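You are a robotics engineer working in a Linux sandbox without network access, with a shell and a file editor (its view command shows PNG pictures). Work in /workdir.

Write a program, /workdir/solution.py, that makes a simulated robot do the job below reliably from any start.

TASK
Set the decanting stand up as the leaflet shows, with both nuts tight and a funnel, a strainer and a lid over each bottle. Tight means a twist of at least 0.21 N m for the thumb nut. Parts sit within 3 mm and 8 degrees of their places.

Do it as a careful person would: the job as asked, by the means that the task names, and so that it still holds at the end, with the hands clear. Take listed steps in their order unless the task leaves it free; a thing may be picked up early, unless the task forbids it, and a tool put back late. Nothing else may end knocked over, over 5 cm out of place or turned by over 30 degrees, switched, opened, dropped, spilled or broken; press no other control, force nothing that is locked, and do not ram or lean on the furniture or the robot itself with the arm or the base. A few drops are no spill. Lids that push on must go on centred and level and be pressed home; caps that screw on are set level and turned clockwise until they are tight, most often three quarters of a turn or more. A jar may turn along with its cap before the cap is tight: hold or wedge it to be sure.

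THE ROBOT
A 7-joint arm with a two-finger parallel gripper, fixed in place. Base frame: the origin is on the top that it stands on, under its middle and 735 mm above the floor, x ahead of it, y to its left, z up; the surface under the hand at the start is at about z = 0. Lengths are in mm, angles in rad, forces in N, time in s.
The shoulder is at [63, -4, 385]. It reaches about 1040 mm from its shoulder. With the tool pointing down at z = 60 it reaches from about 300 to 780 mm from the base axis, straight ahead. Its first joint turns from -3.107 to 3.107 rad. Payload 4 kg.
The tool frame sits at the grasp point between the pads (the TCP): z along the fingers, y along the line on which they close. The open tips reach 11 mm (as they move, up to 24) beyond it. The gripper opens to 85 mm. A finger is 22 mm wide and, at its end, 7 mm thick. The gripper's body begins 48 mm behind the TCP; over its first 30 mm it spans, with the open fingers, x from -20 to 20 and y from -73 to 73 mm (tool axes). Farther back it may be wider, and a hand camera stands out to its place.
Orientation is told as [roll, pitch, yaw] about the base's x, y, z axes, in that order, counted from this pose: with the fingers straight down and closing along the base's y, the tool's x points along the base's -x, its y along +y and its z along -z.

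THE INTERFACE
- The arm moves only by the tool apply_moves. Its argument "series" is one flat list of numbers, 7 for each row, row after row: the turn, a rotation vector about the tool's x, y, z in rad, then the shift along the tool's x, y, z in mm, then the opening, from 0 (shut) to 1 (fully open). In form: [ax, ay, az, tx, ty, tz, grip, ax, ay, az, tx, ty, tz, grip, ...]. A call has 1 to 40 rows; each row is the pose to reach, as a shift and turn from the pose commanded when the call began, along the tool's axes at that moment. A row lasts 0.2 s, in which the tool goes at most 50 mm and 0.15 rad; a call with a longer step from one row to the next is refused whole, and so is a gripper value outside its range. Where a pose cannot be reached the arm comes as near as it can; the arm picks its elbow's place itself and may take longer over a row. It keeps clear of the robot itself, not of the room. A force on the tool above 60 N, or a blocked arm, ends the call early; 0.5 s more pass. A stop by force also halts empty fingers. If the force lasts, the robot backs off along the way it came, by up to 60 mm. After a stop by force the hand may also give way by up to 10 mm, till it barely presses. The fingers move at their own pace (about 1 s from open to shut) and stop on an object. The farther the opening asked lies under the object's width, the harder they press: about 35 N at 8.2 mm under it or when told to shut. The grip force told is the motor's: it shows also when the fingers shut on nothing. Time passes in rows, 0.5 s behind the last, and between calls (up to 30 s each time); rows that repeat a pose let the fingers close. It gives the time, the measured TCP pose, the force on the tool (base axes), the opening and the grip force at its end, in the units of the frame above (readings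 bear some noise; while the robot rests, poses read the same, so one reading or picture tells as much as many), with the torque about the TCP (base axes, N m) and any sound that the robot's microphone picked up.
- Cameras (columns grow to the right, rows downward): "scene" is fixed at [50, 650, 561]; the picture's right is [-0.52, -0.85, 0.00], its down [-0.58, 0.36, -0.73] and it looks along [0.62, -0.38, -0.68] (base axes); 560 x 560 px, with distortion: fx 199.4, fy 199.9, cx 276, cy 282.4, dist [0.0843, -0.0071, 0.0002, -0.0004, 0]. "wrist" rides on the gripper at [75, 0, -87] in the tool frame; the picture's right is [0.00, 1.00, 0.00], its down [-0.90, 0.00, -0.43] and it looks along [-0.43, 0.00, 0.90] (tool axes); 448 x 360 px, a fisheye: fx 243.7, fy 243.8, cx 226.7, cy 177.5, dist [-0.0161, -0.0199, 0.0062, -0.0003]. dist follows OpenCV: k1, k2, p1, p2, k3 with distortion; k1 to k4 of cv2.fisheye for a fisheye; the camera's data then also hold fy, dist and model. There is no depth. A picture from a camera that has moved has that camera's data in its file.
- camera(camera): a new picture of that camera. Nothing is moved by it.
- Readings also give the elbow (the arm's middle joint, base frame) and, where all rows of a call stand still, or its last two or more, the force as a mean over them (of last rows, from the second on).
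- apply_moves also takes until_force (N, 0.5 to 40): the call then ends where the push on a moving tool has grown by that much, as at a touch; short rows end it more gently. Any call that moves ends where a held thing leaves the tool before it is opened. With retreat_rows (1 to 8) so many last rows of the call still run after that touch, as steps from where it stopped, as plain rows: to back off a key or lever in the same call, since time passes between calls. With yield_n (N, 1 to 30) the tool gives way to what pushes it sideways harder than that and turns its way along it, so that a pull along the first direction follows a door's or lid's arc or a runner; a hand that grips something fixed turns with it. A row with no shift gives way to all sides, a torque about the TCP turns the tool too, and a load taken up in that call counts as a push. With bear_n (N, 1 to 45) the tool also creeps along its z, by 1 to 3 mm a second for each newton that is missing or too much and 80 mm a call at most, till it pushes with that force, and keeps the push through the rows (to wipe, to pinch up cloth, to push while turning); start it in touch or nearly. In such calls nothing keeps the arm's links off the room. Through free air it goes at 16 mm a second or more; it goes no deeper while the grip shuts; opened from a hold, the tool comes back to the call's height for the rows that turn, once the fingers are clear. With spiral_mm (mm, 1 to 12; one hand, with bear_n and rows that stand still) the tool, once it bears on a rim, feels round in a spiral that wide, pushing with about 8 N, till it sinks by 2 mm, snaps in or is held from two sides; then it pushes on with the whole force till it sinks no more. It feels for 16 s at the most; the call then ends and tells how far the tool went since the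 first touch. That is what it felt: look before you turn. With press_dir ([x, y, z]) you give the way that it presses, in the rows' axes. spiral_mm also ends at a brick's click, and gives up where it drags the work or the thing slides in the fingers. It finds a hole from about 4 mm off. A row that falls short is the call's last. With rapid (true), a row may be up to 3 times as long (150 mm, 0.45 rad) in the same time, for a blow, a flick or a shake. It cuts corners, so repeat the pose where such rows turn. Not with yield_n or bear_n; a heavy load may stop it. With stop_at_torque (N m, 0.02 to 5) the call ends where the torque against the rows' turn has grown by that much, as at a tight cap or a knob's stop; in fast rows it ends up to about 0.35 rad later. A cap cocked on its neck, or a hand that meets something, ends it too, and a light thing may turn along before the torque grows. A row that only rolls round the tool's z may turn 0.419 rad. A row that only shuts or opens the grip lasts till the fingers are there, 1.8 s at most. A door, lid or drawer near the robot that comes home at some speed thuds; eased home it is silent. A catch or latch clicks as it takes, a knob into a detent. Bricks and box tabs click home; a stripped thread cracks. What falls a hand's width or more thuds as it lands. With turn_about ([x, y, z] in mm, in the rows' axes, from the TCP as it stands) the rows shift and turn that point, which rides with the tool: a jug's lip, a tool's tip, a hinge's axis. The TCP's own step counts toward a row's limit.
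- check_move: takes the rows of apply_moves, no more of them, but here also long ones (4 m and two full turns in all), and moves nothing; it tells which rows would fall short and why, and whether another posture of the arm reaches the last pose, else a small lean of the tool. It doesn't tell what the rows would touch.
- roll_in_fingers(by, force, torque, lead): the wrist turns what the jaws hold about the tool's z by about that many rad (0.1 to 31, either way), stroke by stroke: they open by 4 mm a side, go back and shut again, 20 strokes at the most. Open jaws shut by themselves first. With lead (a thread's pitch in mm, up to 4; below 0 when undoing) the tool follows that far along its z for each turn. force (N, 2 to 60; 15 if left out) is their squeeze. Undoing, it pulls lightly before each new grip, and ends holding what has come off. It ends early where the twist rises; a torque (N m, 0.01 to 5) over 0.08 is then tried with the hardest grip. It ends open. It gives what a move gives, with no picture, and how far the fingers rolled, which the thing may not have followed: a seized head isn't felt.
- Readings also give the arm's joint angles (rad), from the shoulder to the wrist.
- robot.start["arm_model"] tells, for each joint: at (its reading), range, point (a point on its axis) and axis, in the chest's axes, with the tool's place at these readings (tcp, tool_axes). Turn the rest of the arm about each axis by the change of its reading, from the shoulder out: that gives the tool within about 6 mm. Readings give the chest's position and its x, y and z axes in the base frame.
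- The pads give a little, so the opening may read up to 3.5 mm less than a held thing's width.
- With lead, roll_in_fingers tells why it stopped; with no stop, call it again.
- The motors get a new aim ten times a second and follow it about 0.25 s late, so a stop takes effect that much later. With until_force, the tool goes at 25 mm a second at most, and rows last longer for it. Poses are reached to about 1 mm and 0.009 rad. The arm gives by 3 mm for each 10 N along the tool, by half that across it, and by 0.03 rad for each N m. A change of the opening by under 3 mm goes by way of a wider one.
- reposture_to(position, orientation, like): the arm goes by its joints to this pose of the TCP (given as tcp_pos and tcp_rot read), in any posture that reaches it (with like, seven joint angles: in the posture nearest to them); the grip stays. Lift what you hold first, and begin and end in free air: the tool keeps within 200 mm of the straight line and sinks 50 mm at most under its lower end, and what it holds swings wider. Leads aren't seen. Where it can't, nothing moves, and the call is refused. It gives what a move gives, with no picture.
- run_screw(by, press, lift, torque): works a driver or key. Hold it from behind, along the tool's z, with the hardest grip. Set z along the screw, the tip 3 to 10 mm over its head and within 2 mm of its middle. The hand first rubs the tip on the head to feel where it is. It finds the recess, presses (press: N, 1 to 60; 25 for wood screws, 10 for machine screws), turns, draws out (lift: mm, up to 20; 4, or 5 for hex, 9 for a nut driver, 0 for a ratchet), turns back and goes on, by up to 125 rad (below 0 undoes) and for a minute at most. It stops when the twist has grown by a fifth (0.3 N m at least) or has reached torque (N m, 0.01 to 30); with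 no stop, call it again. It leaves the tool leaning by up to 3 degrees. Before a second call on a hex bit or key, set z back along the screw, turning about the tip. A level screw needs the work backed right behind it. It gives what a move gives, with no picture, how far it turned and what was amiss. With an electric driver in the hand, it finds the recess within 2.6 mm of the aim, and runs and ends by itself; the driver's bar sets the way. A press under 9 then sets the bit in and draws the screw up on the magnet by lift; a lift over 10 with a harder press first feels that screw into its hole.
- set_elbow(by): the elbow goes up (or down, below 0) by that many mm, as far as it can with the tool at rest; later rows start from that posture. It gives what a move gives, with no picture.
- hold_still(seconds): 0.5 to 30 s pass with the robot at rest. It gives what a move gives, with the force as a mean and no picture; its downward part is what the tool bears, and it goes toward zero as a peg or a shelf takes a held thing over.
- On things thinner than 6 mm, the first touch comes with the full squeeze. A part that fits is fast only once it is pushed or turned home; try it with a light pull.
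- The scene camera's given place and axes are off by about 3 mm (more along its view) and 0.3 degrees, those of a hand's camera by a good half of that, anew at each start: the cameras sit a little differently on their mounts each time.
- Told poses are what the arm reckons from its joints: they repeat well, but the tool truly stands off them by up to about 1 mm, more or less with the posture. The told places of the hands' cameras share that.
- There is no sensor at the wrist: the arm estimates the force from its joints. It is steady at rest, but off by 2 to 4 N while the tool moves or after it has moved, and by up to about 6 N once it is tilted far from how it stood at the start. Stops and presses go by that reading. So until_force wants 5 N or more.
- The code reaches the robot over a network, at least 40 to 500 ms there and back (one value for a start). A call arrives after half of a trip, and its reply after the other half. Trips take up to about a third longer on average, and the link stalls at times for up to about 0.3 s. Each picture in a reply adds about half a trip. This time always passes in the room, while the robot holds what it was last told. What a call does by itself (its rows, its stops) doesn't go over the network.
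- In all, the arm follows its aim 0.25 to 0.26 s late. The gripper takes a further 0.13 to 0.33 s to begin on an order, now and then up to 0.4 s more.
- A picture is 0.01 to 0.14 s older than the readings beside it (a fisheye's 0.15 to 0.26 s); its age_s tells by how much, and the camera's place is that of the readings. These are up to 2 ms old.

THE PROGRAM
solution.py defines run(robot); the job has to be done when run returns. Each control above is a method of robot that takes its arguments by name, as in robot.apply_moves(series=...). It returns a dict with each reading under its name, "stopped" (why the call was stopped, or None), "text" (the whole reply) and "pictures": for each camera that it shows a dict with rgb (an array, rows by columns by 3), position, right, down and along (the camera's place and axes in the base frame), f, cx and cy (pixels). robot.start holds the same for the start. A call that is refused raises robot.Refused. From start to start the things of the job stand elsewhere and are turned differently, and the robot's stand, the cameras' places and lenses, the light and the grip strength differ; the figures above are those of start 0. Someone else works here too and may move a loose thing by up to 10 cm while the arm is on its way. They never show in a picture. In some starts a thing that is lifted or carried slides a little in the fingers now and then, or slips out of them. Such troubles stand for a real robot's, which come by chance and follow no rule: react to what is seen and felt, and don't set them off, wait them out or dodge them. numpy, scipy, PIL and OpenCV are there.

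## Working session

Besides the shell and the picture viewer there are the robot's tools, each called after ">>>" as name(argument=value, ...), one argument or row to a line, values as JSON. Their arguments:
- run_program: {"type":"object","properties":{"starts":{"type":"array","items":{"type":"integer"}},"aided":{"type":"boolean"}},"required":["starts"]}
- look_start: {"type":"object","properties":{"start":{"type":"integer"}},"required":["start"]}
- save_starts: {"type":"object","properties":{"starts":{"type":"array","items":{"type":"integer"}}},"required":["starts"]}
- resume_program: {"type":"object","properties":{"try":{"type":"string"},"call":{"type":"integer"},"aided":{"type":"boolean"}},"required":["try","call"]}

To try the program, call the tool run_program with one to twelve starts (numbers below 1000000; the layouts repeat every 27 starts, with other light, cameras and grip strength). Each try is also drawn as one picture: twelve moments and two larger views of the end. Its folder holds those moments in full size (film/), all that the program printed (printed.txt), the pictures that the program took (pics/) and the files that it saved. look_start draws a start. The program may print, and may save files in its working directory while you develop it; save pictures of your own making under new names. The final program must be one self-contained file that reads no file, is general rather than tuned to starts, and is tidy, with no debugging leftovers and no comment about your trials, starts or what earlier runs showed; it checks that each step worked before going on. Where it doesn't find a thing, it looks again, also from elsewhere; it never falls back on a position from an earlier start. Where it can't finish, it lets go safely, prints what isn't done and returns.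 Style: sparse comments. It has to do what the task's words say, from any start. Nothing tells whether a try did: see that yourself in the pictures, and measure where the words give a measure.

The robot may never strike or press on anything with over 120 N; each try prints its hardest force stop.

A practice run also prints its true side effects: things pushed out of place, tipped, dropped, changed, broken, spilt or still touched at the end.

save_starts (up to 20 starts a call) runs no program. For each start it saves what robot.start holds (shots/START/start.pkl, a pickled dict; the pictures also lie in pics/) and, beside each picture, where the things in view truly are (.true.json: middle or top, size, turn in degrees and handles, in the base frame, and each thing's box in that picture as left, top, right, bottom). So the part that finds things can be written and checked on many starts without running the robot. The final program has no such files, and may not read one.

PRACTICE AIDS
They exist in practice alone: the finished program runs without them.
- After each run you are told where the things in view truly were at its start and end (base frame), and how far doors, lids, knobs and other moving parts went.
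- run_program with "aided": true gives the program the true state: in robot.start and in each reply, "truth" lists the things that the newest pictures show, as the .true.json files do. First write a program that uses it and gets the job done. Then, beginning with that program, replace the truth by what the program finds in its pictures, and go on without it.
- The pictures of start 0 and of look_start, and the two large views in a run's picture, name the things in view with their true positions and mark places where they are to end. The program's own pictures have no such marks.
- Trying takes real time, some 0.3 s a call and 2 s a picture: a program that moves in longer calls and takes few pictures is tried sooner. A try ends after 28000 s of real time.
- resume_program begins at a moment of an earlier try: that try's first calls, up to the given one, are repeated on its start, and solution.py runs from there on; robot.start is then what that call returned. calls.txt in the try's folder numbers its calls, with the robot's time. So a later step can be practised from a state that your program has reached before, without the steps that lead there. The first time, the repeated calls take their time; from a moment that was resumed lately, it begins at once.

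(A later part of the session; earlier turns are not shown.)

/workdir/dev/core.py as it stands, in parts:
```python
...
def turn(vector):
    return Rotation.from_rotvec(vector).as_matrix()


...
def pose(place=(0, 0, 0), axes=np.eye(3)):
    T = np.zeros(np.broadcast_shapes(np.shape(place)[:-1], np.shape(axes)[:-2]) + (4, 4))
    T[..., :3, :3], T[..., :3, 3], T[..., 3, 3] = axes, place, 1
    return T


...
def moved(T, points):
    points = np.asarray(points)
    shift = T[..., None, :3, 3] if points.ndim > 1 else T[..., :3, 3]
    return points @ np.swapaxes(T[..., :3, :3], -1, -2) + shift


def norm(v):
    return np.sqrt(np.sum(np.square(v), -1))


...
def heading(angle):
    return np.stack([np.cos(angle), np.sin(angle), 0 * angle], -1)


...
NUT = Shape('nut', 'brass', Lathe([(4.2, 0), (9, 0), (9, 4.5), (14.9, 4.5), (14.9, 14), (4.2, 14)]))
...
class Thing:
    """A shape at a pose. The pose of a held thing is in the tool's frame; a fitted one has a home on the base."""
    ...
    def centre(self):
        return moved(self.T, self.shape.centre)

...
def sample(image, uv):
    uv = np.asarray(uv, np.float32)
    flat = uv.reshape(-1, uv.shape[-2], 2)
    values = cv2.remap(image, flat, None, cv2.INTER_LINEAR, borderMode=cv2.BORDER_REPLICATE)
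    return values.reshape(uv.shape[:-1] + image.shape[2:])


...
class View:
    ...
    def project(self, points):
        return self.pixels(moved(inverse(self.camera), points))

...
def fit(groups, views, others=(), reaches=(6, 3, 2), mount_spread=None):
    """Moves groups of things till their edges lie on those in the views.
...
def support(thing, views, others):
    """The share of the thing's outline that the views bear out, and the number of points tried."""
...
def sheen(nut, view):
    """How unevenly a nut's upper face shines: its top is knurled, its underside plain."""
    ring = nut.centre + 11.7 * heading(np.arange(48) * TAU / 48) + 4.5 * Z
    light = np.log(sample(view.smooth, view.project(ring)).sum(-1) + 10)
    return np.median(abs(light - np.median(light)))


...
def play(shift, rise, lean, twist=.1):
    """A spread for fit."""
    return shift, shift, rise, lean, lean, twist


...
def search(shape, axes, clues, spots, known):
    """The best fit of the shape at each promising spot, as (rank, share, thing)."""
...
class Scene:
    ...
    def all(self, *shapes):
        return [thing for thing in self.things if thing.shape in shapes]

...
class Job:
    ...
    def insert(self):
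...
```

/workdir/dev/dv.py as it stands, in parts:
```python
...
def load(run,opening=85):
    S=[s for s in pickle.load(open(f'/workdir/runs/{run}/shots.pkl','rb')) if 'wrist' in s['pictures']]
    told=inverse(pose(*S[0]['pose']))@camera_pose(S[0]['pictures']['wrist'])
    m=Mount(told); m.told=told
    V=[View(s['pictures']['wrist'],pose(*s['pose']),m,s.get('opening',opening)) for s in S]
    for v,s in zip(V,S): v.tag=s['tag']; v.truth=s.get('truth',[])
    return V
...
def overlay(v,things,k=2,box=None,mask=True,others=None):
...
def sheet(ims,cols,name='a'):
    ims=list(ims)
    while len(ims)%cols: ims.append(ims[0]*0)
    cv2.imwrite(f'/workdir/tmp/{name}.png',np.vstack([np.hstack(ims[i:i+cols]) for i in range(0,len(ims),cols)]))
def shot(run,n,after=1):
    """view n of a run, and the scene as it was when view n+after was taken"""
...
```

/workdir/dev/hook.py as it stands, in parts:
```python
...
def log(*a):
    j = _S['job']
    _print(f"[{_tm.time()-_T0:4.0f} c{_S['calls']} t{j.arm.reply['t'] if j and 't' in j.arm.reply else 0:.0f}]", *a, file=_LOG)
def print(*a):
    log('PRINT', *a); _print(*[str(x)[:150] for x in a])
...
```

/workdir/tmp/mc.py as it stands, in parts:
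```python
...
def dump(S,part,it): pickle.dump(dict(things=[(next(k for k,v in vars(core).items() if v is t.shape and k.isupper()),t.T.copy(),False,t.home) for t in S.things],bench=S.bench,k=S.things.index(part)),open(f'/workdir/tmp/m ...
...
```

```bash
cd /workdir; export OPENBLAS_NUM_THREADS=1; for s in 81:409 92:257 100:210 104:215; do grep -A8 -m1 'PRINT.*not gripped' runs/024_start${s%:*}/log.txt | grep -E 'measure|take' | head -2 | sed -E 's/  +/ /g' | cut -c1-140; done; sed -n 201,211p runs/024_start100/calls.txt | cut -c1-120; python3 - <<'E'
import sys; sys.path.insert(0,'/workdir/dev')
from dv import *
ims=[]
for n in (79,80,81,88,89,90,96,97):
    v,S=shot('024_start84',n); nut=min(S.all(NUT),key=lambda t:norm(t.centre[:2]-((588,0) if n<85 else (520,-69))))
    c=np.array([588.4,-.7,6.7]) if n<85 else np.array([520,-69,127.]); print(n,round(sheen(Thing(NUT,pose(c-7*Z)),v),3),end='; ')
    ims.append(overlay(v,[],2.5,(c,35),False))
sheet(ims,8)
E
```

```text
[2028 c420 t1253] measure lid@[392.7 -76.2 10.8] [v107 v108] -> True lid@[392.8 -76.3 10.7] 0.78
[2045 c428 t1268] take lid@[392.8 -76.3 10.7] [v107 v108] plan1.1 -> None tool [396.5 -75. 63.7]t11 o14.0 lean11 q[-0.099, 0.829, 0.061, 2.0
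[1096 c268 t724] measure nut@[-106.3 309.4 15. ] [v72 v73] -> True nut@[-106.3 309.4 15.1] 0.70
[1113 c276 t739] take nut@[-106.3 309.4 15.1] [v72 v73] plan3.1 -> None tool [-102.9 309.7 58.5]t11 o29.9 lean11 q[1.691, 0.834, -0.265, 2.2
[ 672 c221 t397] measure nut@[302.2 166.1 7.1] [v63 v64] -> True nut@[302.3 165.2 7. ] 0.83
[ 684 c229 t408] take nut@[302.3 165.2 7. ] [v63 v64] plan1.3 -> None tool [302.4 166.6 50.7]t0 o29.2 lean0 q[0.531, 0.817, -0.094, 2.365, -
[ 708 c226 t436] measure nut@[ 89.9 232.1 14.9] [v62 v63] -> True nut@[ 90.2 231.6 15. ] 0.74
[ 722 c234 t451] take nut@[ 90.2 231.6 15. ] [v62 v63] plan4.5 -> None tool [ 89.9 242.3 58.4]t11 o27.6 lean11 q[1.424, 0.808, -0.056, 2.33,
201 368.2 s camera
202 369.0 s check_move
203 371.1 s apply_moves
204 372.9 s apply_moves
205 373.1 s camera
206 374.2 s apply_moves
207 376.4 s apply_moves
208 378.2 s apply_moves
209 380.0 s apply_moves
210 381.2 s apply_moves
211 382.7 s apply_moves
79 0.07; 80 0.14; 81 0.173; 88 0.094; 89 0.031; 90 0.039; 96 0.105; 97 0.034; 
```

View /workdir/tmp/a.png

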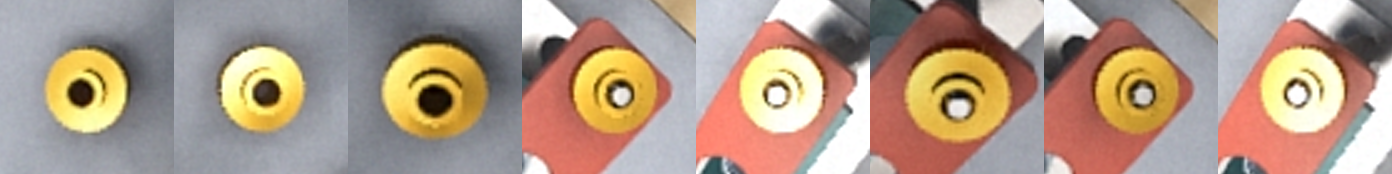

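```bash
cd /workdir; export OPENBLAS_NUM_THREADS=1; cat > tmp/n2.py <<'E'
import sys,re,glob; sys.path.insert(0,'/workdir/dev')
from dv import *
DOWN={'022_start57':(79,84,87,92,101,109),'022_start65':(70,72,74),'022_start76':(105,111,118,139),'022_start77':(104,106),'024_start84':(79,88,96,104)}
data=[]
for f in sorted(glob.glob('/workdir/runs/02[0124]*/log.txt')):
    run=f.split('/')[3]; k=0
    for l in open(f):
        m=re.search(r'measure nut@\[(.*?)\]\S* \[v(\d+) v(\d+)\] -> True nut@\[(.*?)\](\S*) (\S+)',l)
        if m:
            n=int(m[2]); down=n in DOWN.get(run,()); c=np.array(m[4].split(),float); t=int(m[5][1:] or 0)
            if not down and (run in DOWN and (c[2]>30 or t>150) or t>10) : continue
            data.append((run,n,c,down))
pickle.dump(data,open('/workdir/tmp/nuts.pkl','wb')); print(len(data))
E
python3 tmp/n2.py; cat > tmp/n3.py <<'E'
import sys; sys.path.insert(0,'/workdir/dev')
from dv import *
out=[]
def crescent(nut,v):
    """nut: upright fit; darkest ring on the camera side relative to its neighbours"""
    top=moved(nut.T,14*Z); a=np.arctan2(*(v.eye-top)[1::-1])+np.linspace(-.7,.7,15)
    r=np.arange(5.5,13.1,.5)
    pts=top+heading(a)[None]*r[:,None,None]
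    b=np.log(sample(v.smooth,v.project(pts))[...,:2].sum(-1)+10); p=np.median(b,1)
    return max(min(p[:k].max(),p[k+1:].max())-p[k] for k in range(1,len(r)-1))
for run,n,c,down in pickle.load(open('/workdir/tmp/nuts.pkl','rb')):
    V=[shot(run,n+k)[0] for k in (0,1)]; S=shot(run,n)[1]; known=[t for t in S.things if not(t.shape is NUT and norm(t.centre-c)<30)]
    up=Thing(NUT,pose(c-7*Z)); fit([([up],play(3,4,.003))],V,known,(5,3,2))
    dn=Thing(NUT,up.T@pose(18.5*Z,turn(np.pi*Y))); fit([([dn],play(2,2,.003))],V,known,(3,2))
    su,tu=support(up,V,known); sd,td=support(dn,V,known)
    out.append((down,f'{run[-2:]}/{n}',su,sd,sd*td/(su*tu),up.centre[2]-c[2],*[crescent(up,v) for v in V]))
for d in (True,False):
    A=np.array([o[2:] for o in out if o[0]==d]); A=np.c_[A,A[:,-2:].mean(1),A[:,1]-A[:,0]]
    print(d,len(A)); print(np.percentile(A,[0,5,50,95,100],axis=0))
E
python3 tmp/n3.py
```

```text
88
True 19
[[ 0.67  0.6   1.06 -7.34  0.    0.01  0.02 -0.14]
 [ 0.67  0.61  1.1  -5.06  0.03  0.05  0.04 -0.13]
 [ 0.72  0.65  1.34 -3.82  0.2   0.19  0.2  -0.06]
 [ 0.78  0.72  1.45 -0.18  0.36  0.26  0.3  -0.01]
 [ 0.78  0.73  1.58 -0.12  0.41  0.38  0.31  0.05]]
False 69
[[ 0.63  0.53  1.04 -0.56 -0.02 -0.01 -0.02 -0.23]
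 [ 0.66  0.55  1.13 -0.49 -0.01 -0.01 -0.01 -0.19]
 [ 0.75  0.62  1.2   0.22 -0.   -0.   -0.   -0.13]
 [ 0.82  0.66  1.29  0.83  0.01  0.01  0.01 -0.07]
 [ 0.83  0.68  1.31  1.26  0.02  0.03  0.01 -0.07]]
```

```bash
cd /workdir && ls && wc -l src/*.py && cat src/d_search.py && cat tmp/n3.py
```

```text
dev
pics
runs
shots
solution.py
src
start0
tmp
   86 src/a_geom.py
  228 src/b_shapes.py
  187 src/c_view.py
  188 src/d_search.py
  186 src/e_scene.py
  130 src/f_room.py
  114 src/g_arm.py
  185 src/h_plan.py
  464 src/i_job.py
 1768 total

# ---------------------------------------------------------------- finding things

class Clues:
    """The edges and colours of a view that the known things do not explain."""

    def __init__(self, view, known):
        self.view = view
        covered, traced = np.zeros((2, *view.free.shape), np.uint8)
        for thing in (thing for thing in known if in_view(thing, view)):
            T = thing.seen_at(view)
            for solid in thing.shape.solids:
                if solid is SLAB:
                    points, tangents, _ = solid.outline(moved(inverse(T), view.eye))
                    points = np.vstack([points + k * tangents for k in range(-3, 3)])
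                    traced[view.index(view.project(moved(T, points)))] = 1
                else:
                    covered[view.index(view.project(moved(T, solid.skin)))] = 1
        covered = cv2.morphologyEx(covered, cv2.MORPH_CLOSE, np.ones((9, 9)))
        self.open = view.free & (cv2.dilate(covered | traced, np.ones((5, 5))) == 0)
        edge, maps = view.edge_maps
        self.busy = np.minimum(blur(edge * self.open.astype(np.float32), 6) * .09, 1)
        self.maps = np.where(self.open, maps, np.int8(12))
        self.tints = {}

    def tint(self, colour):
        if colour not in self.tints:
            self.tints[colour] = (255 * blur((self.view.colours[colour] & self.open).astype(np.float32), 2)).astype(np.uint8)
        return self.tints[colour]


def likely_spots(shape, clues, places, allowed, effort=1):
    """The places (rows by columns of points, 5 mm apart) where the views hint most at the shape."""
    hints, plain = [], shape.colour in ('grey', 'black')
    for height in {LEAFLET: (41,), SLEEVE: (10, 60), FUNNEL: (20, 55), BOTTLE: (16, 55)}.get(shape, (16,)):
        total, weight = 0, 2e-6
        for clue in clues:
            at = clue.view.index(clue.view.project(places + height * Z))
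            share = clue.open[at] / norm(places - clue.view.eye) ** 2
            hint = clue.tint(shape.colour)[at] / 255
            total += share * (clue.busy[at] * hint if plain else hint)
            weight += share
        hints.append(total / weight * allowed)
    hint = blur(np.max(hints, 0), 1 if shape.round else 5 if shape is LEAFLET else shape.radius / 15) * allowed
    spots, least = [], (.07 if shape.round or plain else .02) / effort
    while len(spots) < effort * (12 if shape is BASE else 30 if plain else 6) and hint.max() > least:
        spots.append(places.reshape(-1, 3)[hint.argmax()])
        hint[norm(places - spots[-1]) < (21 if shape.round else 50 if shape is BASE else 70)] = 0
    return spots


def stances(shape, facing, leaning=False):
    """The ways the shape may rest; the boards face about the way the leaflet does."""
    if shape is LEAFLET:
        return turn(np.outer(np.arange(-2, 1, .025), Z)) @ turn(X * LEAFLET_SLOPE)
    if not shape.round:
        half = .7 if shape.colour == 'wood' else np.pi / 2
        return turn(np.outer(facing + np.arange(-half, half, .07), Z))
    tilts = {BOTTLE: (72, 90), FUNNEL: (60, 76, 180), SLEEVE: (90,), STRAINER: (20, 90, 180),
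             NUT: (20, 42, 90, 180), LID: (18, 35, 140, 180)}[shape]
    axes = [Z]
    for tilt in np.radians(tilts + (25, 40, 55, 70) * (leaning and shape in (BOTTLE, SLEEVE))):
        ways = heading(span(0, TAU, 8 / (shape.radius * np.sin(tilt) + .01))[1:])
        axes.extend(ways * np.sin(tilt) + Z * np.cos(tilt))
    return tipped(np.array(axes))


def best_clues(clues, point, radius, count):
    ring = point + heading(np.arange(8) * TAU / 8) * radius
    merit = [clue.view.sees(clue.view.project(ring)).mean() ** 2 * (1 + 3 * clue.open[clue.view.index(
        clue.view.project(ring))].mean()) / (norm(point - clue.view.eye) + 100) for clue in clues]
    return [clues[k] for k in np.argsort(merit)[::-1][:count] if merit[k] > .25 * max(merit)]


def side_weights(uv, normal, weights):
    """Weights that sum a score over an outline, and two that tell how one-sided it is."""
    out = normal * np.sign(np.sum(normal * (uv - uv.mean(-2, keepdims=True)), -1, keepdims=True))
    out = out - (weights[..., None, :] @ out) / (weights.sum(-1)[..., None, None] + 1e-9)
    return np.stack([weights, weights * out[..., 0], weights * out[..., 1]], -2)


def match(shape, clues, spot, floor, axes, reach, step):
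    """For each stance, the best pose near the spot and its score."""
    rise = floor - (axes[:, 2] @ (shape.skin[::5] - shape.centre).T).min(1) + (RIB_TOP - BOARD_TOP) * (shape is BAR and 4 < floor < 9)
    poses = pose(np.c_[np.tile(spot, (len(axes), 1)), rise] - axes @ shape.centre, axes)
    shifts = grid(*[span(-reach, reach, step)] * 2).astype(np.float32)
    scores = np.zeros((len(axes), len(shifts)))
    for clue in clues:
        view = clue.view
        sketches = [shape.sketch(eye) for eye in moved(inverse(poses), view.eye)]
        points, tangents, weights = (np.array(column) for column in zip(*sketches))
        points = moved(poses, points)
        uv = view.project(points)
        along = view.project(points + tangents @ np.swapaxes(axes, 1, 2)) - uv
        bins = np.round(np.arctan2(-along[..., 0], along[..., 1]) / np.pi * BINS).astype(int) % BINS
        rates = np.stack([view.project(points + e) - uv for e in (X, Y)], -2).astype(np.float32)
        v, u = view.index(uv.astype(np.float32)[:, :, None] + shifts @ rates)
        tally = side_weights(uv, unit(along[..., ::-1] * [1, -1]), weights).astype(np.float32) @ clue.maps[bins[..., None], v, u]
        scores += (tally[:, 0] - .6 * np.hypot(tally[:, 1], tally[:, 2])) / weights.sum(1)[:, None]
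    poses[:, :2, 3] += shifts[scores.argmax(1)]
    return poses, scores.max(1) / len(clues) / 100


def support(thing, views, others):
    """The share of the thing's outline that the views bear out, and the number of points tried."""
    found = tried = 0
    for view in (view for view in views if in_view(thing, view)):
        _, uv, normal, weights = visible_edges(thing, view, others)
        if len(uv):
            offsets, strengths = view.edges_across(uv, normal, 2)
            tally = side_weights(uv, normal, weights) @ (strengths * np.exp(-.5 * offsets ** 2)).max(1)
            found += tally[0] - .6 * norm(tally[1:])
            tried += weights.sum()
    return found / (tried + 10), tried


def sheen(nut, view):
    """How unevenly a nut's upper face shines: its top is knurled, its underside plain."""
    ring = nut.centre + 11.7 * heading(np.arange(48) * TAU / 48) + 4.5 * Z
    light = np.log(sample(view.smooth, view.project(ring)).sum(-1) + 10)
    return np.median(abs(light - np.median(light)))


def colour_share(thing, views):
    shares = []
    for view in views:
        uv = view.project(moved(thing.seen_at(view), thing.shape.skin[::5]))
        shares.extend(view.colours[thing.shape.colour][view.index(uv)][view.sees(uv)])
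    return np.sum(shares) / (len(shares) + 1)


def play(shift, rise, lean, twist=.1):
    """A spread for fit."""
    return shift, shift, rise, lean, lean, twist


def floor_under(points, known, margin=0):
    """The height of the table or board under each point."""
    on = [(abs(moved(inverse(board.T), points)[..., :2]) < SLAB.high[:2] + margin).all(-1)
          for board in known if board.shape.colour == 'wood']
    return BOARD_TOP * np.any(on, 0) + 0 * points[..., 2]


def set_down(thing, known):
    """Takes the error out of a thing's height by resting it on what bears it. Returns whether it stands level."""
    if thing.shape is LEAFLET:
        return False
    floor = 0 if thing.shape.colour == 'wood' else floor_under(thing.centre, known)
    floor = RIB_TOP if thing.shape is BAR and floor else floor
    if thing.tilt < .03 and abs(thing.T[2, 3] - floor) < 5:
        thing.T = pose([*thing.centre[:2], floor], tipped(thing.axis).T @ thing.T[:3, :3])
        return True
    points = moved(thing.T, thing.shape.skin[::3])
    least, most = ((points[:, 2] - floor_under(points, known, margin)).min() for margin in (2, -2))
    thing.T = pose(-Z * (most if most < 0 else least if 0 < least < 5 else 0)) @ thing.T
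    return False


def polish(thing, views, known):
    """Fits a guess to the views and tells how well they bear it out: (rank, share, thing)."""
    shape = thing.shape
    for shift, rise, lean, reaches in ((4, 1.2, .15, (5, 3)), (2, .4, .04, (3, 2))):
        level = set_down(thing, known)
        lean = .02 if shape is LEAFLET else 1e-4 if shape.colour == 'wood' else .003 if level else lean
        fit([([thing], play(shift, rise, lean, shift / 30))], views, known, reaches)
    share, tried = support(thing, views, known)
    share *= 1 if shape is LEAFLET else min(1, colour_share(thing, views) / .3)
    for sheet in (other for other in known if other.shape is LEAFLET):
        x, y, z = moved(inverse(sheet.T) @ thing.T, shape.skin[::9]).T
        share *= np.mean((abs(x) < 210) & (y > 0) & (z < -5)) < .08
    return (share - .25 + .05 * level) * tried ** .7, share, thing


def search(shape, axes, clues, spots, known):
    """The best fit of the shape at each promising spot, as (rank, share, thing)."""
    rough = []
    reach, step = (15, 3) if shape.round else (35, 5)
    for spot in spots:
        chosen = best_clues(clues, spot + 25 * Z, min(shape.radius, 100), 4)
        if chosen:
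            floor = max(spot[2], floor_under(spot + 12 * heading(span(0, TAU, .8)), known).mean())
            poses, scores = match(shape, chosen, spot[:2], floor, axes, reach, step)
            order = [k for k in np.argsort(-scores)[:3] if scores[k] > .85 * scores.max()]
            if shape.round and 0 not in order and scores[0] > .6 * scores.max():
                order.append(0)
            rough.append((scores.max(), poses[order], [clue.view for clue in chosen]))
    return [max((polish(Thing(shape, T), views, known) for T in poses), key=lambda f: f[0])
            for score, poses, views in sorted(rough, key=lambda r: -r[0])[:5] if score > .09]
import sys; sys.path.insert(0,'/workdir/dev')
from dv import *
out=[]
def crescent(nut,v):
    """nut: upright fit; darkest ring on the camera side relative to its neighbours"""
    top=moved(nut.T,14*Z); a=np.arctan2(*(v.eye-top)[1::-1])+np.linspace(-.7,.7,15)
    r=np.arange(5.5,13.1,.5)
    pts=top+heading(a)[None]*r[:,None,None]
    b=np.log(sample(v.smooth,v.project(pts))[...,:2].sum(-1)+10); p=np.median(b,1)
    return max(min(p[:k].max(),p[k+1:].max())-p[k] for k in range(1,len(r)-1))
for run,n,c,down in pickle.load(open('/workdir/tmp/nuts.pkl','rb')):
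    V=[shot(run,n+k)[0] for k in (0,1)]; S=shot(run,n)[1]; known=[t for t in S.things if not(t.shape is NUT and norm(t.centre-c)<30)]
    up=Thing(NUT,pose(c-7*Z)); fit([([up],play(3,4,.003))],V,known,(5,3,2))
    dn=Thing(NUT,up.T@pose(18.5*Z,turn(np.pi*Y))); fit([([dn],play(2,2,.003))],V,known,(3,2))
    su,tu=support(up,V,known); sd,td=support(dn,V,known)
    out.append((down,f'{run[-2:]}/{n}',su,sd,sd*td/(su*tu),up.centre[2]-c[2],*[crescent(up,v) for v in V]))
for d in (True,False):
    A=np.array([o[2:] for o in out if o[0]==d]); A=np.c_[A,A[:,-2:].mean(1),A[:,1]-A[:,0]]
    print(d,len(A)); print(np.percentile(A,[0,5,50,95,100],axis=0))
```

```bash
cd /workdir && cat src/a_geom.py src/b_shapes.py src/c_view.py
```

```text
"""Sets up the decanting stand: finds the parts with the hand camera and fits them in the leaflet's order."""
import collections
import copy
import functools
import itertools

import cv2
import numpy as np
from scipy.spatial.transform import Rotation

cv2.setNumThreads(1)
X, Y, Z = np.eye(3)
TAU = 2 * np.pi


# ---------------------------------------------------------------- poses

def turn(vector):
    return Rotation.from_rotvec(vector).as_matrix()


def turn_of(matrix):
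    return Rotation.from_matrix(matrix).as_rotvec()


def pose(place=(0, 0, 0), axes=np.eye(3)):
    T = np.zeros(np.broadcast_shapes(np.shape(place)[:-1], np.shape(axes)[:-2]) + (4, 4))
    T[..., :3, :3], T[..., :3, 3], T[..., 3, 3] = axes, place, 1
    return T


def inverse(T):
    return np.linalg.inv(T)


def moved(T, points):
    points = np.asarray(points)
    shift = T[..., None, :3, 3] if points.ndim > 1 else T[..., :3, 3]
    return points @ np.swapaxes(T[..., :3, :3], -1, -2) + shift


def norm(v):
    return np.sqrt(np.sum(np.square(v), -1))


def unit(v):
    return v / (norm(v)[..., None] + 1e-12)


def wrap(angle):
    return (angle + np.pi) % TAU - np.pi


def heading(angle):
    return np.stack([np.cos(angle), np.sin(angle), 0 * angle], -1)


def tipped(axis):
    """The least turn that takes z to the axis."""
    hinge = np.cross(Z, axis) + 1e-9 * X
    return turn(unit(hinge) * np.arctan2(norm(hinge), axis[..., 2])[..., None])


def blend(start, end, shares):
    """The poses at these shares of the straight way from one pose to another."""
    shift, swing = end[:3, 3] - start[:3, 3], turn_of(end[:3, :3] @ start[:3, :3].T)
    return pose(start[:3, 3] + np.outer(shares, shift), turn(np.outer(shares, swing)) @ start[:3, :3])


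def apart(one, other):
    """How far two poses are apart, with turns counted at 100 mm."""
    step = inverse(one) @ other
    return np.hypot(norm(step[:3, 3]), 100 * norm(turn_of(step[:3, :3])))


def yaw_of(T):
    return np.arctan2(T[..., 1, 0], T[..., 0, 0])


def grid(*axes):
    return np.stack(np.meshgrid(*axes, indexing='ij'), -1).reshape(-1, len(axes))


def span(low, high, step):
    return np.linspace(low, high, int(np.ceil(abs(high - low) / step)) + 1)


# ---------------------------------------------------------------- shapes

def loop(half_x, half_y, corner, step):
    """Points round a rounded rectangle and its outward normals."""
    signs = np.array([[1, 1, 0], [-1, 1, 0], [-1, -1, 0], [1, -1, 0]])
    hubs = signs * [half_x - corner, half_y - corner, 0]
    points, normals = [], []
    for k in range(4):
        n = max(round(corner * TAU / 4 / step), 3 if corner > 3 else 0)
        normals.append(heading((k + (np.arange(n) + .5) / max(n, 1)) * TAU / 4))
        points.append(hubs[k] + corner * normals[-1])
        side = hubs[(k + 1) % 4] - hubs[k]
        n = round(norm(side) / step)
        normals.append(heading(np.full(n, (k + 1) * TAU / 4)))
        points.append(hubs[k] + corner * normals[-1] + np.outer((np.arange(n) + .5) / max(n, 1), side))
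    return np.vstack(points), np.vstack(normals)


class Solid:
    """Has edges: rows of point, tangent and the normals of the two faces that meet there."""

    def outline(self, eye):
        point, tangent, first, second = np.swapaxes(self.edges, 0, 1)
        facing = [np.sum((eye - point) * normal, 1) > 0 for normal in (first, second)]
        seen = facing[0] | facing[1]
        return point[seen], tangent[seen], np.where(facing[0] & facing[1], .6, 1)[seen]


class Lathe(Solid):
    """A turned solid, given by its half section (r, z), counter-clockwise."""

    def __init__(self, section, at=(0, 0), step=2.5):
        self.at, self.step = np.array([*at, 0.]), step
        self.start = np.array(section, float)
        self.run = np.roll(self.start, -1, 0) - self.start
        self.normal = unit(self.run[:, ::-1] * [1, -1])
        edges, skin = [], []
        for (r, z), run, before, after in zip(self.start, self.run, np.roll(self.normal, 1, 0), self.normal):
            if r > 0 and before @ after < .9:
                point, out = loop(r, r, r, step)
                faces = [nr * out + nz * Z for nr, nz in (before, after)]
                edges.append(np.stack([self.at + point + z * Z, np.cross(Z, out), *faces], 1))
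            for rr, zz in (r, z) + np.outer(span(0, 1, 2.5 / norm(run))[:-1], run):
                skin.append(self.at + heading(span(0, TAU, 2.5 / (rr + .1))) * rr + zz * Z)
        self.edges, self.skin = np.vstack(edges), np.vstack(skin)

    def outline(self, eye):
        parts = [super().outline(eye)]
        eye = eye - self.at
        for start, run, (nr, nz) in zip(self.start, self.run, self.normal):
            n = round(norm(run) / self.step)
            cos = (nr * start[0] - nz * (eye[2] - start[1])) / (nr * norm(eye[:2]) + 1e-9)
            if nr > .1 and n and abs(cos) < 1:
                r, z = (start + np.outer((np.arange(n) + .5) / n, run)).T
                for out in heading(np.arctan2(eye[1], eye[0]) + np.arccos(cos) * np.array([-1, 1])):
                    tangent = np.tile(nr * Z - nz * out, (n, 1))
                    parts.append((self.at + np.outer(r, out) + np.outer(z, Z), tangent, np.ones(n)))
        return [np.concatenate(column) for column in zip(*parts)]

    def hides(self, points, eye):
        p, d = (points - self.at).T[:, :, None], unit(eye - points).T[:, :, None]
        nr, nz = self.normal.T
        offset = np.sum(self.normal * self.start, 1) - nz * p[2]
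        a = nr ** 2 * (d[0] ** 2 + d[1] ** 2) - (nz * d[2]) ** 2 + 1e-12
        b = nr ** 2 * (p[0] * d[0] + p[1] * d[1]) + offset * nz * d[2]
        c = nr ** 2 * (p[0] ** 2 + p[1] ** 2) - offset ** 2
        t = (-b + np.sqrt(np.maximum(b * b - a * c, 0)) * np.array([-1, 1])[:, None, None]) / a
        r = np.hypot(p[0] + t * d[0], p[1] + t * d[1]) - self.start[:, 0]
        z = p[2] + t * d[2] - self.start[:, 1]
        share = (r * self.run[:, 0] + z * self.run[:, 1]) / norm(self.run) ** 2
        return ((t > .7) & (abs(r * nr + z * nz) < .01) & (share >= 0) & (share <= 1)).any((0, 2))


class Plate(Solid):
    """A slab with rounded corners. Its holes are (x, half x, half y, corner radius, depth)."""

    def __init__(self, half_x, half_y, corner, foot, top, holes=(), at=(0, 0), step=2.5):
        self.at, self.holes = np.array([*at, 0.]), holes
        self.low, self.high = self.at + [-half_x, -half_y, foot], self.at + [half_x, half_y, top]
        point, out = loop(half_x, half_y, corner, step)
        rims = [(point + top * Z, out, Z), (point + foot * Z, out, -Z)]
        for x, *size, depth in holes:
            point, out = loop(*size, step)
            rims.append((point + [x, 0, top], -out, Z))
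            rims.append((point + [x, 0, top - depth], -out, Z if depth < top - foot else -Z))
        self.edges = np.vstack([np.stack([self.at + point, np.cross(Z, out), out, cap + 0 * out], 1)
                                for point, out, cap in rims])
        self.skin = box_skin(self.low, self.high, 2.5)
        self.skin = self.skin[~self.in_hole(self.skin)]

    def in_hole(self, points):
        inside = np.zeros(points.shape[:-1], bool)
        for x, half_x, half_y, corner, depth in self.holes:
            off = np.maximum(abs(points[..., :2] - self.at[:2] - [x, 0]) - [half_x - corner, half_y - corner], 0)
            inside |= (norm(off) < corner + .1) & (points[..., 2] > self.high[2] - depth - .1)
        return inside

    def hides(self, points, eye):
        d = unit(eye - points) + 1e-9
        ends = (np.array([self.low + .2, self.high - .2])[:, None] - points) / d
        enter, leave = np.maximum(ends.min(0).max(1), 0), ends.max(0).min(1)
        t = enter + np.linspace(0, 1, 4)[:, None] * (leave - enter)
        inside = points + t[..., None] * d
        corner = (abs(inside - (self.low + self.high) / 2) > (self.high - self.low) / 2 - 3)[..., :2].all(-1)
        return (leave > enter + .5) & ~(self.in_hole(inside) | corner).all(0)


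def box_skin(low, high, step):
    axes = [span(a, b, step) for a, b in zip(low, high)]
    return np.vstack([grid(*axes[:k], [low[k], high[k]], *axes[k + 1:]) for k in range(3)])


class Shape:
    """Solids, and lines that nothing of them hides."""

    def __init__(self, name, colour, *solids, centre=None, lines=()):
        self.name, self.colour, self.solids = name, colour, solids
        self.lines = [(line, unit(np.gradient(line, axis=0)), np.ones(len(line))) for line in lines]
        self.round = len(solids) == 1 and isinstance(solids[0], Lathe)
        self.sure = .42 if self.round or name == 'base' else .55  # share of its outline that proves it is there
        self.skin = np.vstack([solid.skin for solid in solids] or lines)
        self.low, self.high = self.skin.min(0), self.skin.max(0)
        self.centre = (self.low + self.high) / 2 if centre is None else np.array(centre)
        self.radius = norm(self.skin - self.centre).max()
        self.known = {}

    def hides(self, points, eye):
        return np.any([solid.hides(points, eye) for solid in self.solids], 0)

    def outline(self, eye):
        """The edges seen from the eye: points, tangents and weights."""
        parts = list(self.lines)
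        if self.solids:
            columns = [np.concatenate(c) for c in zip(*(solid.outline(eye) for solid in self.solids))]
            seen = ~self.hides(columns[0], eye)
            parts.append([column[seen] for column in columns])
        return [np.concatenate(c) for c in zip(*parts)]

    def sketch(self, eye):
        """A thinned outline for searching, shared among like views."""
        ray = eye - self.centre
        rise, bearing = np.arctan2(ray[2], norm(ray[:2])), np.arctan2(ray[1], ray[0])
        key = round(rise / .06), 0 if self.round else round(bearing / .15), round(np.log(norm(ray)) / .3)
            way = heading(key[1] * .15) * np.cos(key[0] * .06) + Z * np.sin(key[0] * .06)
            columns = self.outline(self.centre + way * np.exp(key[2] * .3))
            pick = np.linspace(0, len(columns[0]) - 1, 60 if self.round else 110).astype(int)
            self.known[key] = [column[pick] for column in columns]
        points, tangents, weights = self.known[key]
        cos, sin = (np.cos(bearing), np.sin(bearing)) if self.round else (1, 0)
        spin = np.array([[cos, sin, 0], [-sin, cos, 0], [0, 0, 1]])
        return points @ spin, tangents @ spin, weights


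def tube(outer, inner, foot, top, **where):
    return Lathe([(inner, foot), (outer, foot), (outer, top), (inner, top)], **where)


def bores(x, radius, depth):
    return [(side * x, radius, radius, radius, depth) for side in (-1, 1)]


POST_X, BOTTLE_X, POST_TOP, BOARD_TOP, RIB_TOP = 82, 31, 139, 8, 17
BASE = Shape('base', 'grey', Plate(100, 45, 5, 0, 14, [(0, 61, 27, 1, 4)]),
             *(tube(4, 0, 14, POST_TOP, at=(x, 0)) for x in (-POST_X, POST_X)))
NEST = Shape('nest', 'teal', Plate(60, 26, 4, 0, 16, bores(BOTTLE_X, 15, 12)))
BAR = Shape('bar', 'red', Plate(100, 21, 5, 0, 8, bores(BOTTLE_X, 14, 8) + bores(POST_X, 4.75, 8)))
SLEEVE = Shape('sleeve', 'black', tube(8.9, 5.2, 0, 102))
NUT = Shape('nut', 'brass', Lathe([(4.2, 0), (9, 0), (9, 4.5), (14.9, 4.5), (14.9, 14), (4.2, 14)]))
BOTTLE = Shape('bottle', 'grey', Lathe([(0, 0), (14, 0), (14, 59), (9.1, 66.7), (9.1, 80), (7.5, 80), (7.5, 2), (0, 2)]),
               lines=[loop(13, 13, 13, 3.5)[0] + 1.5 * Z])
FUNNEL = Shape('funnel', 'grey', Lathe([(3.5, 0), (5, 0), (5, 28), (13, 40), (21.5, 40), (21.5, 62), (19.3, 62),
                                        (19.3, 42), (12, 42), (3.5, 28)]))
STRAINER = Shape('strainer', 'grey', Lathe([(0, 0), (18.5, 0), (18.5, 29), (16.9, 29), (16.9, 1.5), (0, 1.5)]))
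LID = Shape('lid', 'blue', Lathe([(0, 0), (16, 0), (16, 7), (20, 7), (20, 10), (7, 10), (7, 22), (0, 22)]))
SLAB = Plate(120, 115, 0, 0, BOARD_TOP, step=6)
PEG_BOARD = Shape('board', 'wood', SLAB, *(tube(3.5, 0, 8, 24, at=(x, 82)) for x in (15, 75)),
                  *(Plate(4, 18, 0, 8, RIB_TOP, at=(x, 5)) for x in (-57, 57)))
TUBE_BOARD = Shape('board', 'wood', SLAB, *(tube(17.5, 14, 8, 49, at=(x, -3)) for x in (-80, 0)),
                   *(tube(19, 15.5, 8, 15, at=(x, 80)) for x in (-60, 30)))
LEAFLET = Shape('leaflet', 'red', Plate(210, 152, 0, -3, -1, at=(0, 152), step=6),
                Plate(69, 31, 4, -1, 0, bores(21, 13.5, .1), at=(125, 47), step=6), centre=(125, 47, 0))
MAST = (-57, 170)
PEDESTAL = Shape('robot', 'black', Plate(105, 216, 0, 68, 101, at=(15, 0), step=8), tube(48, 0, 101, 400, at=(60, 0)),
                 tube(45, 0, 101, 108, at=MAST), tube(28, 0, 101, 600, at=MAST))
PAD_OUTLINE = (-10.6, 42.7, -13.7), (-10.6, 42.7, 10.3), (9.1, 42.7, 10.3), (9.1, 50.3, 10.3), (9.1, 50.3, 3.3)
OPEN_PADS = Shape('pads', 'black', lines=[np.linspace(a, b, round(norm(np.subtract(a, b)) / 1.5))[1:-1] * [1, side, 1]
                                          for a, b in zip(PAD_OUTLINE, PAD_OUTLINE[1:]) for side in (-1, 1)])
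LEAFLET_SLOPE = np.radians(60)
STEPS = (NEST, BOTTLE, BOTTLE, SLEEVE, SLEEVE, BAR, NUT, NUT, FUNNEL, FUNNEL, STRAINER, STRAINER, LID, LID)


class Thing:
    """A shape at a pose. The pose of a held thing is in the tool's frame; a fitted one has a home on the base."""

    def __init__(self, shape, T, held=False, home=None):
        self.shape, self.T, self.held, self.home = shape, T, held, home

    @property
    def centre(self):
        return moved(self.T, self.shape.centre)

    @property
    def axis(self):
        return self.T[:3, 2]

    @property
    def tilt(self):
        return np.arccos(np.clip(self.T[2, 2], -1, 1))

    def seen_at(self, view):
        return view.tool @ self.T if self.held else self.T


def hand_boxes(opening):
    """The hand as boxes (low and high corner) in the tool's frame."""
    h, tip = opening / 2, tip_reach(opening)
    side = [((-11, h, tip - 7), (11, h + 7, tip)), ((-11, h, tip - 38), (11, h + 13.5, tip - 7)),
            ((-14, h, tip - 58), (14, h + 32, tip - 38)), ((-19, 0, -100), (19, 65 + opening / 7, -48))]
    other = [((a[0], -b[1], a[2]), (b[0], -a[1], b[2])) for a, b in side]
    rest = [((-58, -19, -120), (-28, 19, -80)), ((38, -16, -140), (104, 16, -80)), ((36, -48, -200), (90, 48, -138))]
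    return np.array(side + other + rest, float)


def tip_reach(opening):
    return 24 - .92 * (57.15 - np.sqrt(57.15 ** 2 - (opening / 2 - 4.9) ** 2))


# ---------------------------------------------------------------- pictures

BINS = 8


def sample(image, uv):
    uv = np.asarray(uv, np.float32)
    flat = uv.reshape(-1, uv.shape[-2], 2)
    values = cv2.remap(image, flat, None, cv2.INTER_LINEAR, borderMode=cv2.BORDER_REPLICATE)
    return values.reshape(uv.shape[:-1] + image.shape[2:])


def blur(image, sigma):
    return cv2.GaussianBlur(image, (0, 0), sigma)


def camera_pose(picture):
    u, _, vt = np.linalg.svd(np.array([picture[k] for k in ('right', 'down', 'along')]).T)
    return pose(picture['position'], u @ vt)


class Mount:
    """The hand camera's pose on the tool, shared by all views."""

    def __init__(self, T):
        self.T = T


class View:
    def __init__(self, picture, tool, mount, opening):
        self.tool, self.mount, self.rgb = tool, mount, picture['rgb']
        self.focus = np.array([picture['f'], picture['fy']], np.float32)
        self.middle = np.array([picture['cx'], picture['cy']], np.float32)
        self.dist = [float(k) for k in picture['dist']]
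        self.size = np.array(self.rgb.shape[1::-1])
        self.smooth = blur(self.rgb.astype(np.float32), .7)
        self.free = self.clear_of_hand(opening)
        self.grain = 2.5 * float(np.median(self.slopes()[0][self.free]))
        self.colours = self.sort_colours()

    @property
    def camera(self):
        return self.tool @ self.mount.T

    @property
    def eye(self):
        return self.camera[:3, 3]

    def pixels(self, local):
        r = np.hypot(local[..., 0], local[..., 1]) + 1e-6
        angle = np.minimum(np.arctan2(r, local[..., 2]), 1.5)
        a, k = angle * angle, self.dist
        scale = angle * (1 + a * (k[0] + a * (k[1] + a * (k[2] + a * k[3])))) / r
        return local[..., :2] * scale[..., None] * self.focus + self.middle

    def project(self, points):
        return self.pixels(moved(inverse(self.camera), points))

    def index(self, uv):
        u, v = (np.clip(uv[..., k] + .5, 0, self.size[k] - 1).astype(np.int32) for k in (0, 1))
        return v, u

    def sees(self, uv):
        return self.free[self.index(uv)]

    def clear_of_hand(self, opening):
        dark = (self.smooth.max(2) < 14).astype(np.uint8)
        rows, columns = np.indices(dark.shape)
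        mask = dark & (np.hypot(columns - self.middle[0], rows - self.middle[1]) > .5 * self.size[0])
        mask[[0, -1]], mask[:, [0, -1]] = 1, 1
        mask = cv2.dilate(mask, np.ones((5, 5)))
        for low, high in hand_boxes(opening)[:8]:
            corners = self.pixels(moved(inverse(self.mount.T), box_skin(low - .5, high + .5, 15)))
            cv2.fillConvexPoly(mask, cv2.convexHull(corners.round().astype(np.int32)), 1)
        return cv2.dilate(mask, np.ones((5, 5))) == 0

    def slopes(self):
        """Strength and direction of the colour gradient."""
        gx, gy = (cv2.Sobel(self.smooth, -1, *order, scale=1 / 8) for order in ((1, 0), (0, 1)))
        xx, xy, yy = (gx * gx).sum(2), (gx * gy).sum(2), (gy * gy).sum(2)
        return np.sqrt((xx + yy + np.hypot(xx - yy, 2 * xy)) / 2), np.arctan2(2 * xy, xx - yy) / 2

    def edge_maps(self):
        """The sharp edges, and for each direction how near such an edge each pixel is (both in percent)."""
        strength, angle = self.slopes()
        uv = np.dstack(np.indices(angle.shape)[::-1]).astype(np.float32)
        beside = {k: sample(strength, uv + k * np.dstack([np.cos(angle), np.sin(angle)])) for k in (-3, -1, 1, 3)}
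        crest = self.free & (strength >= beside[1]) & (strength >= beside[-1])
        sharp = np.maximum(strength - .35 * (beside[3] + beside[-3]), 0) ** 4
        edge = 100 * crest.astype(np.float32) * sharp / (sharp + (.75 * self.grain) ** 4)
        maps = [np.minimum(4 * blur(edge * np.exp(3 * np.cos(2 * angle - k * TAU / BINS) - 3), 1.5), 100) for k in range(BINS)]
        return edge.astype(np.uint8), (maps - blur(np.mean(maps, 0), 4)).astype(np.int8)

    def sort_colours(self):
        light = np.log(self.smooth + 6)
        tint = light[..., [0, 2, 1]] - light[..., 1:2] * [1, 1, 0]
        table = self.free & (norm(tint[..., :2] - [-.03, .07]) < .17) & (self.smooth[..., 1] > 70)
        red, blue, bright = np.moveaxis(tint - (np.median(tint[table], 0) if table.any() else [0, 0, 5]), 2, 0)
        hue, vivid = np.degrees(np.arctan2(blue, red)), np.hypot(red, blue)
        tests = {'red': (abs(hue + 15) < 20) & (vivid > .25), 'teal': (abs(hue) > 160) & (vivid > .17),
                 'blue': (abs(hue - 135) < 22) & (vivid > .27), 'brass': (abs(hue + 80) < 14) & (vivid > .45),
                 'wood': (abs(hue + 40) < 40) & (vivid > .17), 'black': (bright < -.5) & (vivid < .3),
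                 'grey': vivid < .17}
        return {name: (test & self.free).astype(np.uint8) for name, test in tests.items()}

    def edges_across(self, uv, normal, reach):
        """Offsets and strengths of the edges on each point's normal."""
        steps = np.arange(-reach - 1, reach + 1.1, .5)
        line = uv[:, None] + steps[:, None] * normal[:, None]
        along = normal[:, None, ::-1] * [1, -1]
        profile = sum(sample(self.smooth, line + k * along) for k in (-1, 0, 1)) / 3
        slope = norm(profile[:, 2:] - profile[:, :-2])
        left, mid, right = slope[:, :-2], slope[:, 1:-1], slope[:, 2:]
        peak = (mid > left) & (mid >= right) & self.sees(line[:, 2:-2])
        offset = steps[2:-2] + .25 * np.where(peak, (right - left) / np.maximum(2 * mid - left - right, 1e-6), 0)
        strength = mid ** 4 / (mid ** 4 + (.8 * self.grain) ** 4)
        return offset, peak * strength * np.sqrt(mid / (mid.max(1, keepdims=True) + 1e-6))


def visible_edges(thing, view, others):
    """Points, pixels, image normals and weights of the thing's edges that the view shows."""
    T = thing.seen_at(view)
    points, tangents, weights = thing.shape.outline(moved(inverse(T), view.eye))
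    points, tangents = moved(T, points), tangents @ T[:3, :3].T
    uv = view.project(points)
    along = view.project(points + .5 * tangents) - uv
    seen = view.sees(uv)
    rays = unit(points - view.eye)
    for other in others:
        if other is not thing:
            T = other.seen_at(view)
            near = seen & (norm(np.cross(moved(T, other.shape.centre) - view.eye, rays)) < other.shape.radius)
            if near.any():
                back = inverse(T)
                seen[near] = ~other.shape.hides(moved(back, points[near]), moved(back, view.eye))
    weights = weights * np.minimum(norm(along) * 2.5, 1)
    return points[seen], uv[seen], unit(along[seen, ::-1] * [1, -1]), weights[seen]


def in_view(thing, view):
    centre = moved(thing.seen_at(view), thing.shape.centre)
    margin = thing.shape.radius / norm(centre - view.eye) * view.focus
    return (abs(view.project(centre) - view.middle) < view.size / 2 + margin).all()


def fit(groups, views, others=(), reaches=(6, 3, 2), mount_spread=None):
    """Moves groups of things till their edges lie on those in the views.

    A group is (things, spread): how far it may shift (x, y, z) and turn (x, y, z) from where it is."""
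    spreads = [spread for _, spread in groups] + ([mount_spread] if mount_spread else [])
    prior = 1 / np.concatenate(spreads) ** 2
    total = np.zeros(len(prior))
    for reach in reaches:
        blocks = []
        for view, (k, (things, _)) in itertools.product(views, enumerate(groups)):
            for thing in things:
                points, uv, normal, weights = visible_edges(thing, view, others) if in_view(thing, view) else [()] * 4
                if len(points) < 4:
                    continue
                pull = np.stack([np.sum((view.project(points + .1 * e) - uv) * normal, 1) for e in (X, Y, Z)], 1) * 10
                axes = view.tool[:3, :3] if thing.held else np.eye(3)
                hub = moved(things[0].seen_at(view), things[0].shape.centre)
                rows = np.zeros((len(points), len(prior)))
                rows[:, 6 * k:6 * k + 6] = np.hstack([pull @ axes, np.cross(points - hub, pull) @ axes])
                if mount_spread:
                    axes, hub = view.tool[:3, :3], view.tool[:3, 3]
                    rows[:, -6:] = -np.hstack([pull @ axes, np.cross(points - hub, pull) @ axes])
                blocks.append((rows, weights, *view.edges_across(uv, normal, reach)))
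        if not blocks:
            return
        rows, weights, offsets, strengths = (np.concatenate(column) for column in zip(*blocks))
        step = np.zeros(len(prior))
        for sigma in np.geomspace(reach / 2, max(reach / 5, .6), 6):
            shares = strengths * np.exp(-.5 * ((offsets - (rows @ step)[:, None]) / sigma) ** 2)
            shares *= (weights / (shares.sum(1) + .15))[:, None] / (2 + sigma ** 2)
            step = np.linalg.solve(rows.T @ (rows * shares.sum(1)[:, None]) + np.diag(prior),
                                   rows.T @ np.sum(shares * offsets, 1) - prior * total)
        total += step
        for (things, _), change in zip(groups, step.reshape(-1, 6)):
            hub = things[0].centre
            for thing in things:
                thing.T = pose(hub + change[:3], turn(change[3:])) @ pose(-hub) @ thing.T
        if mount_spread:
            views[0].mount.T = pose(step[-6:-3], turn(step[-3:])) @ views[0].mount.T
```

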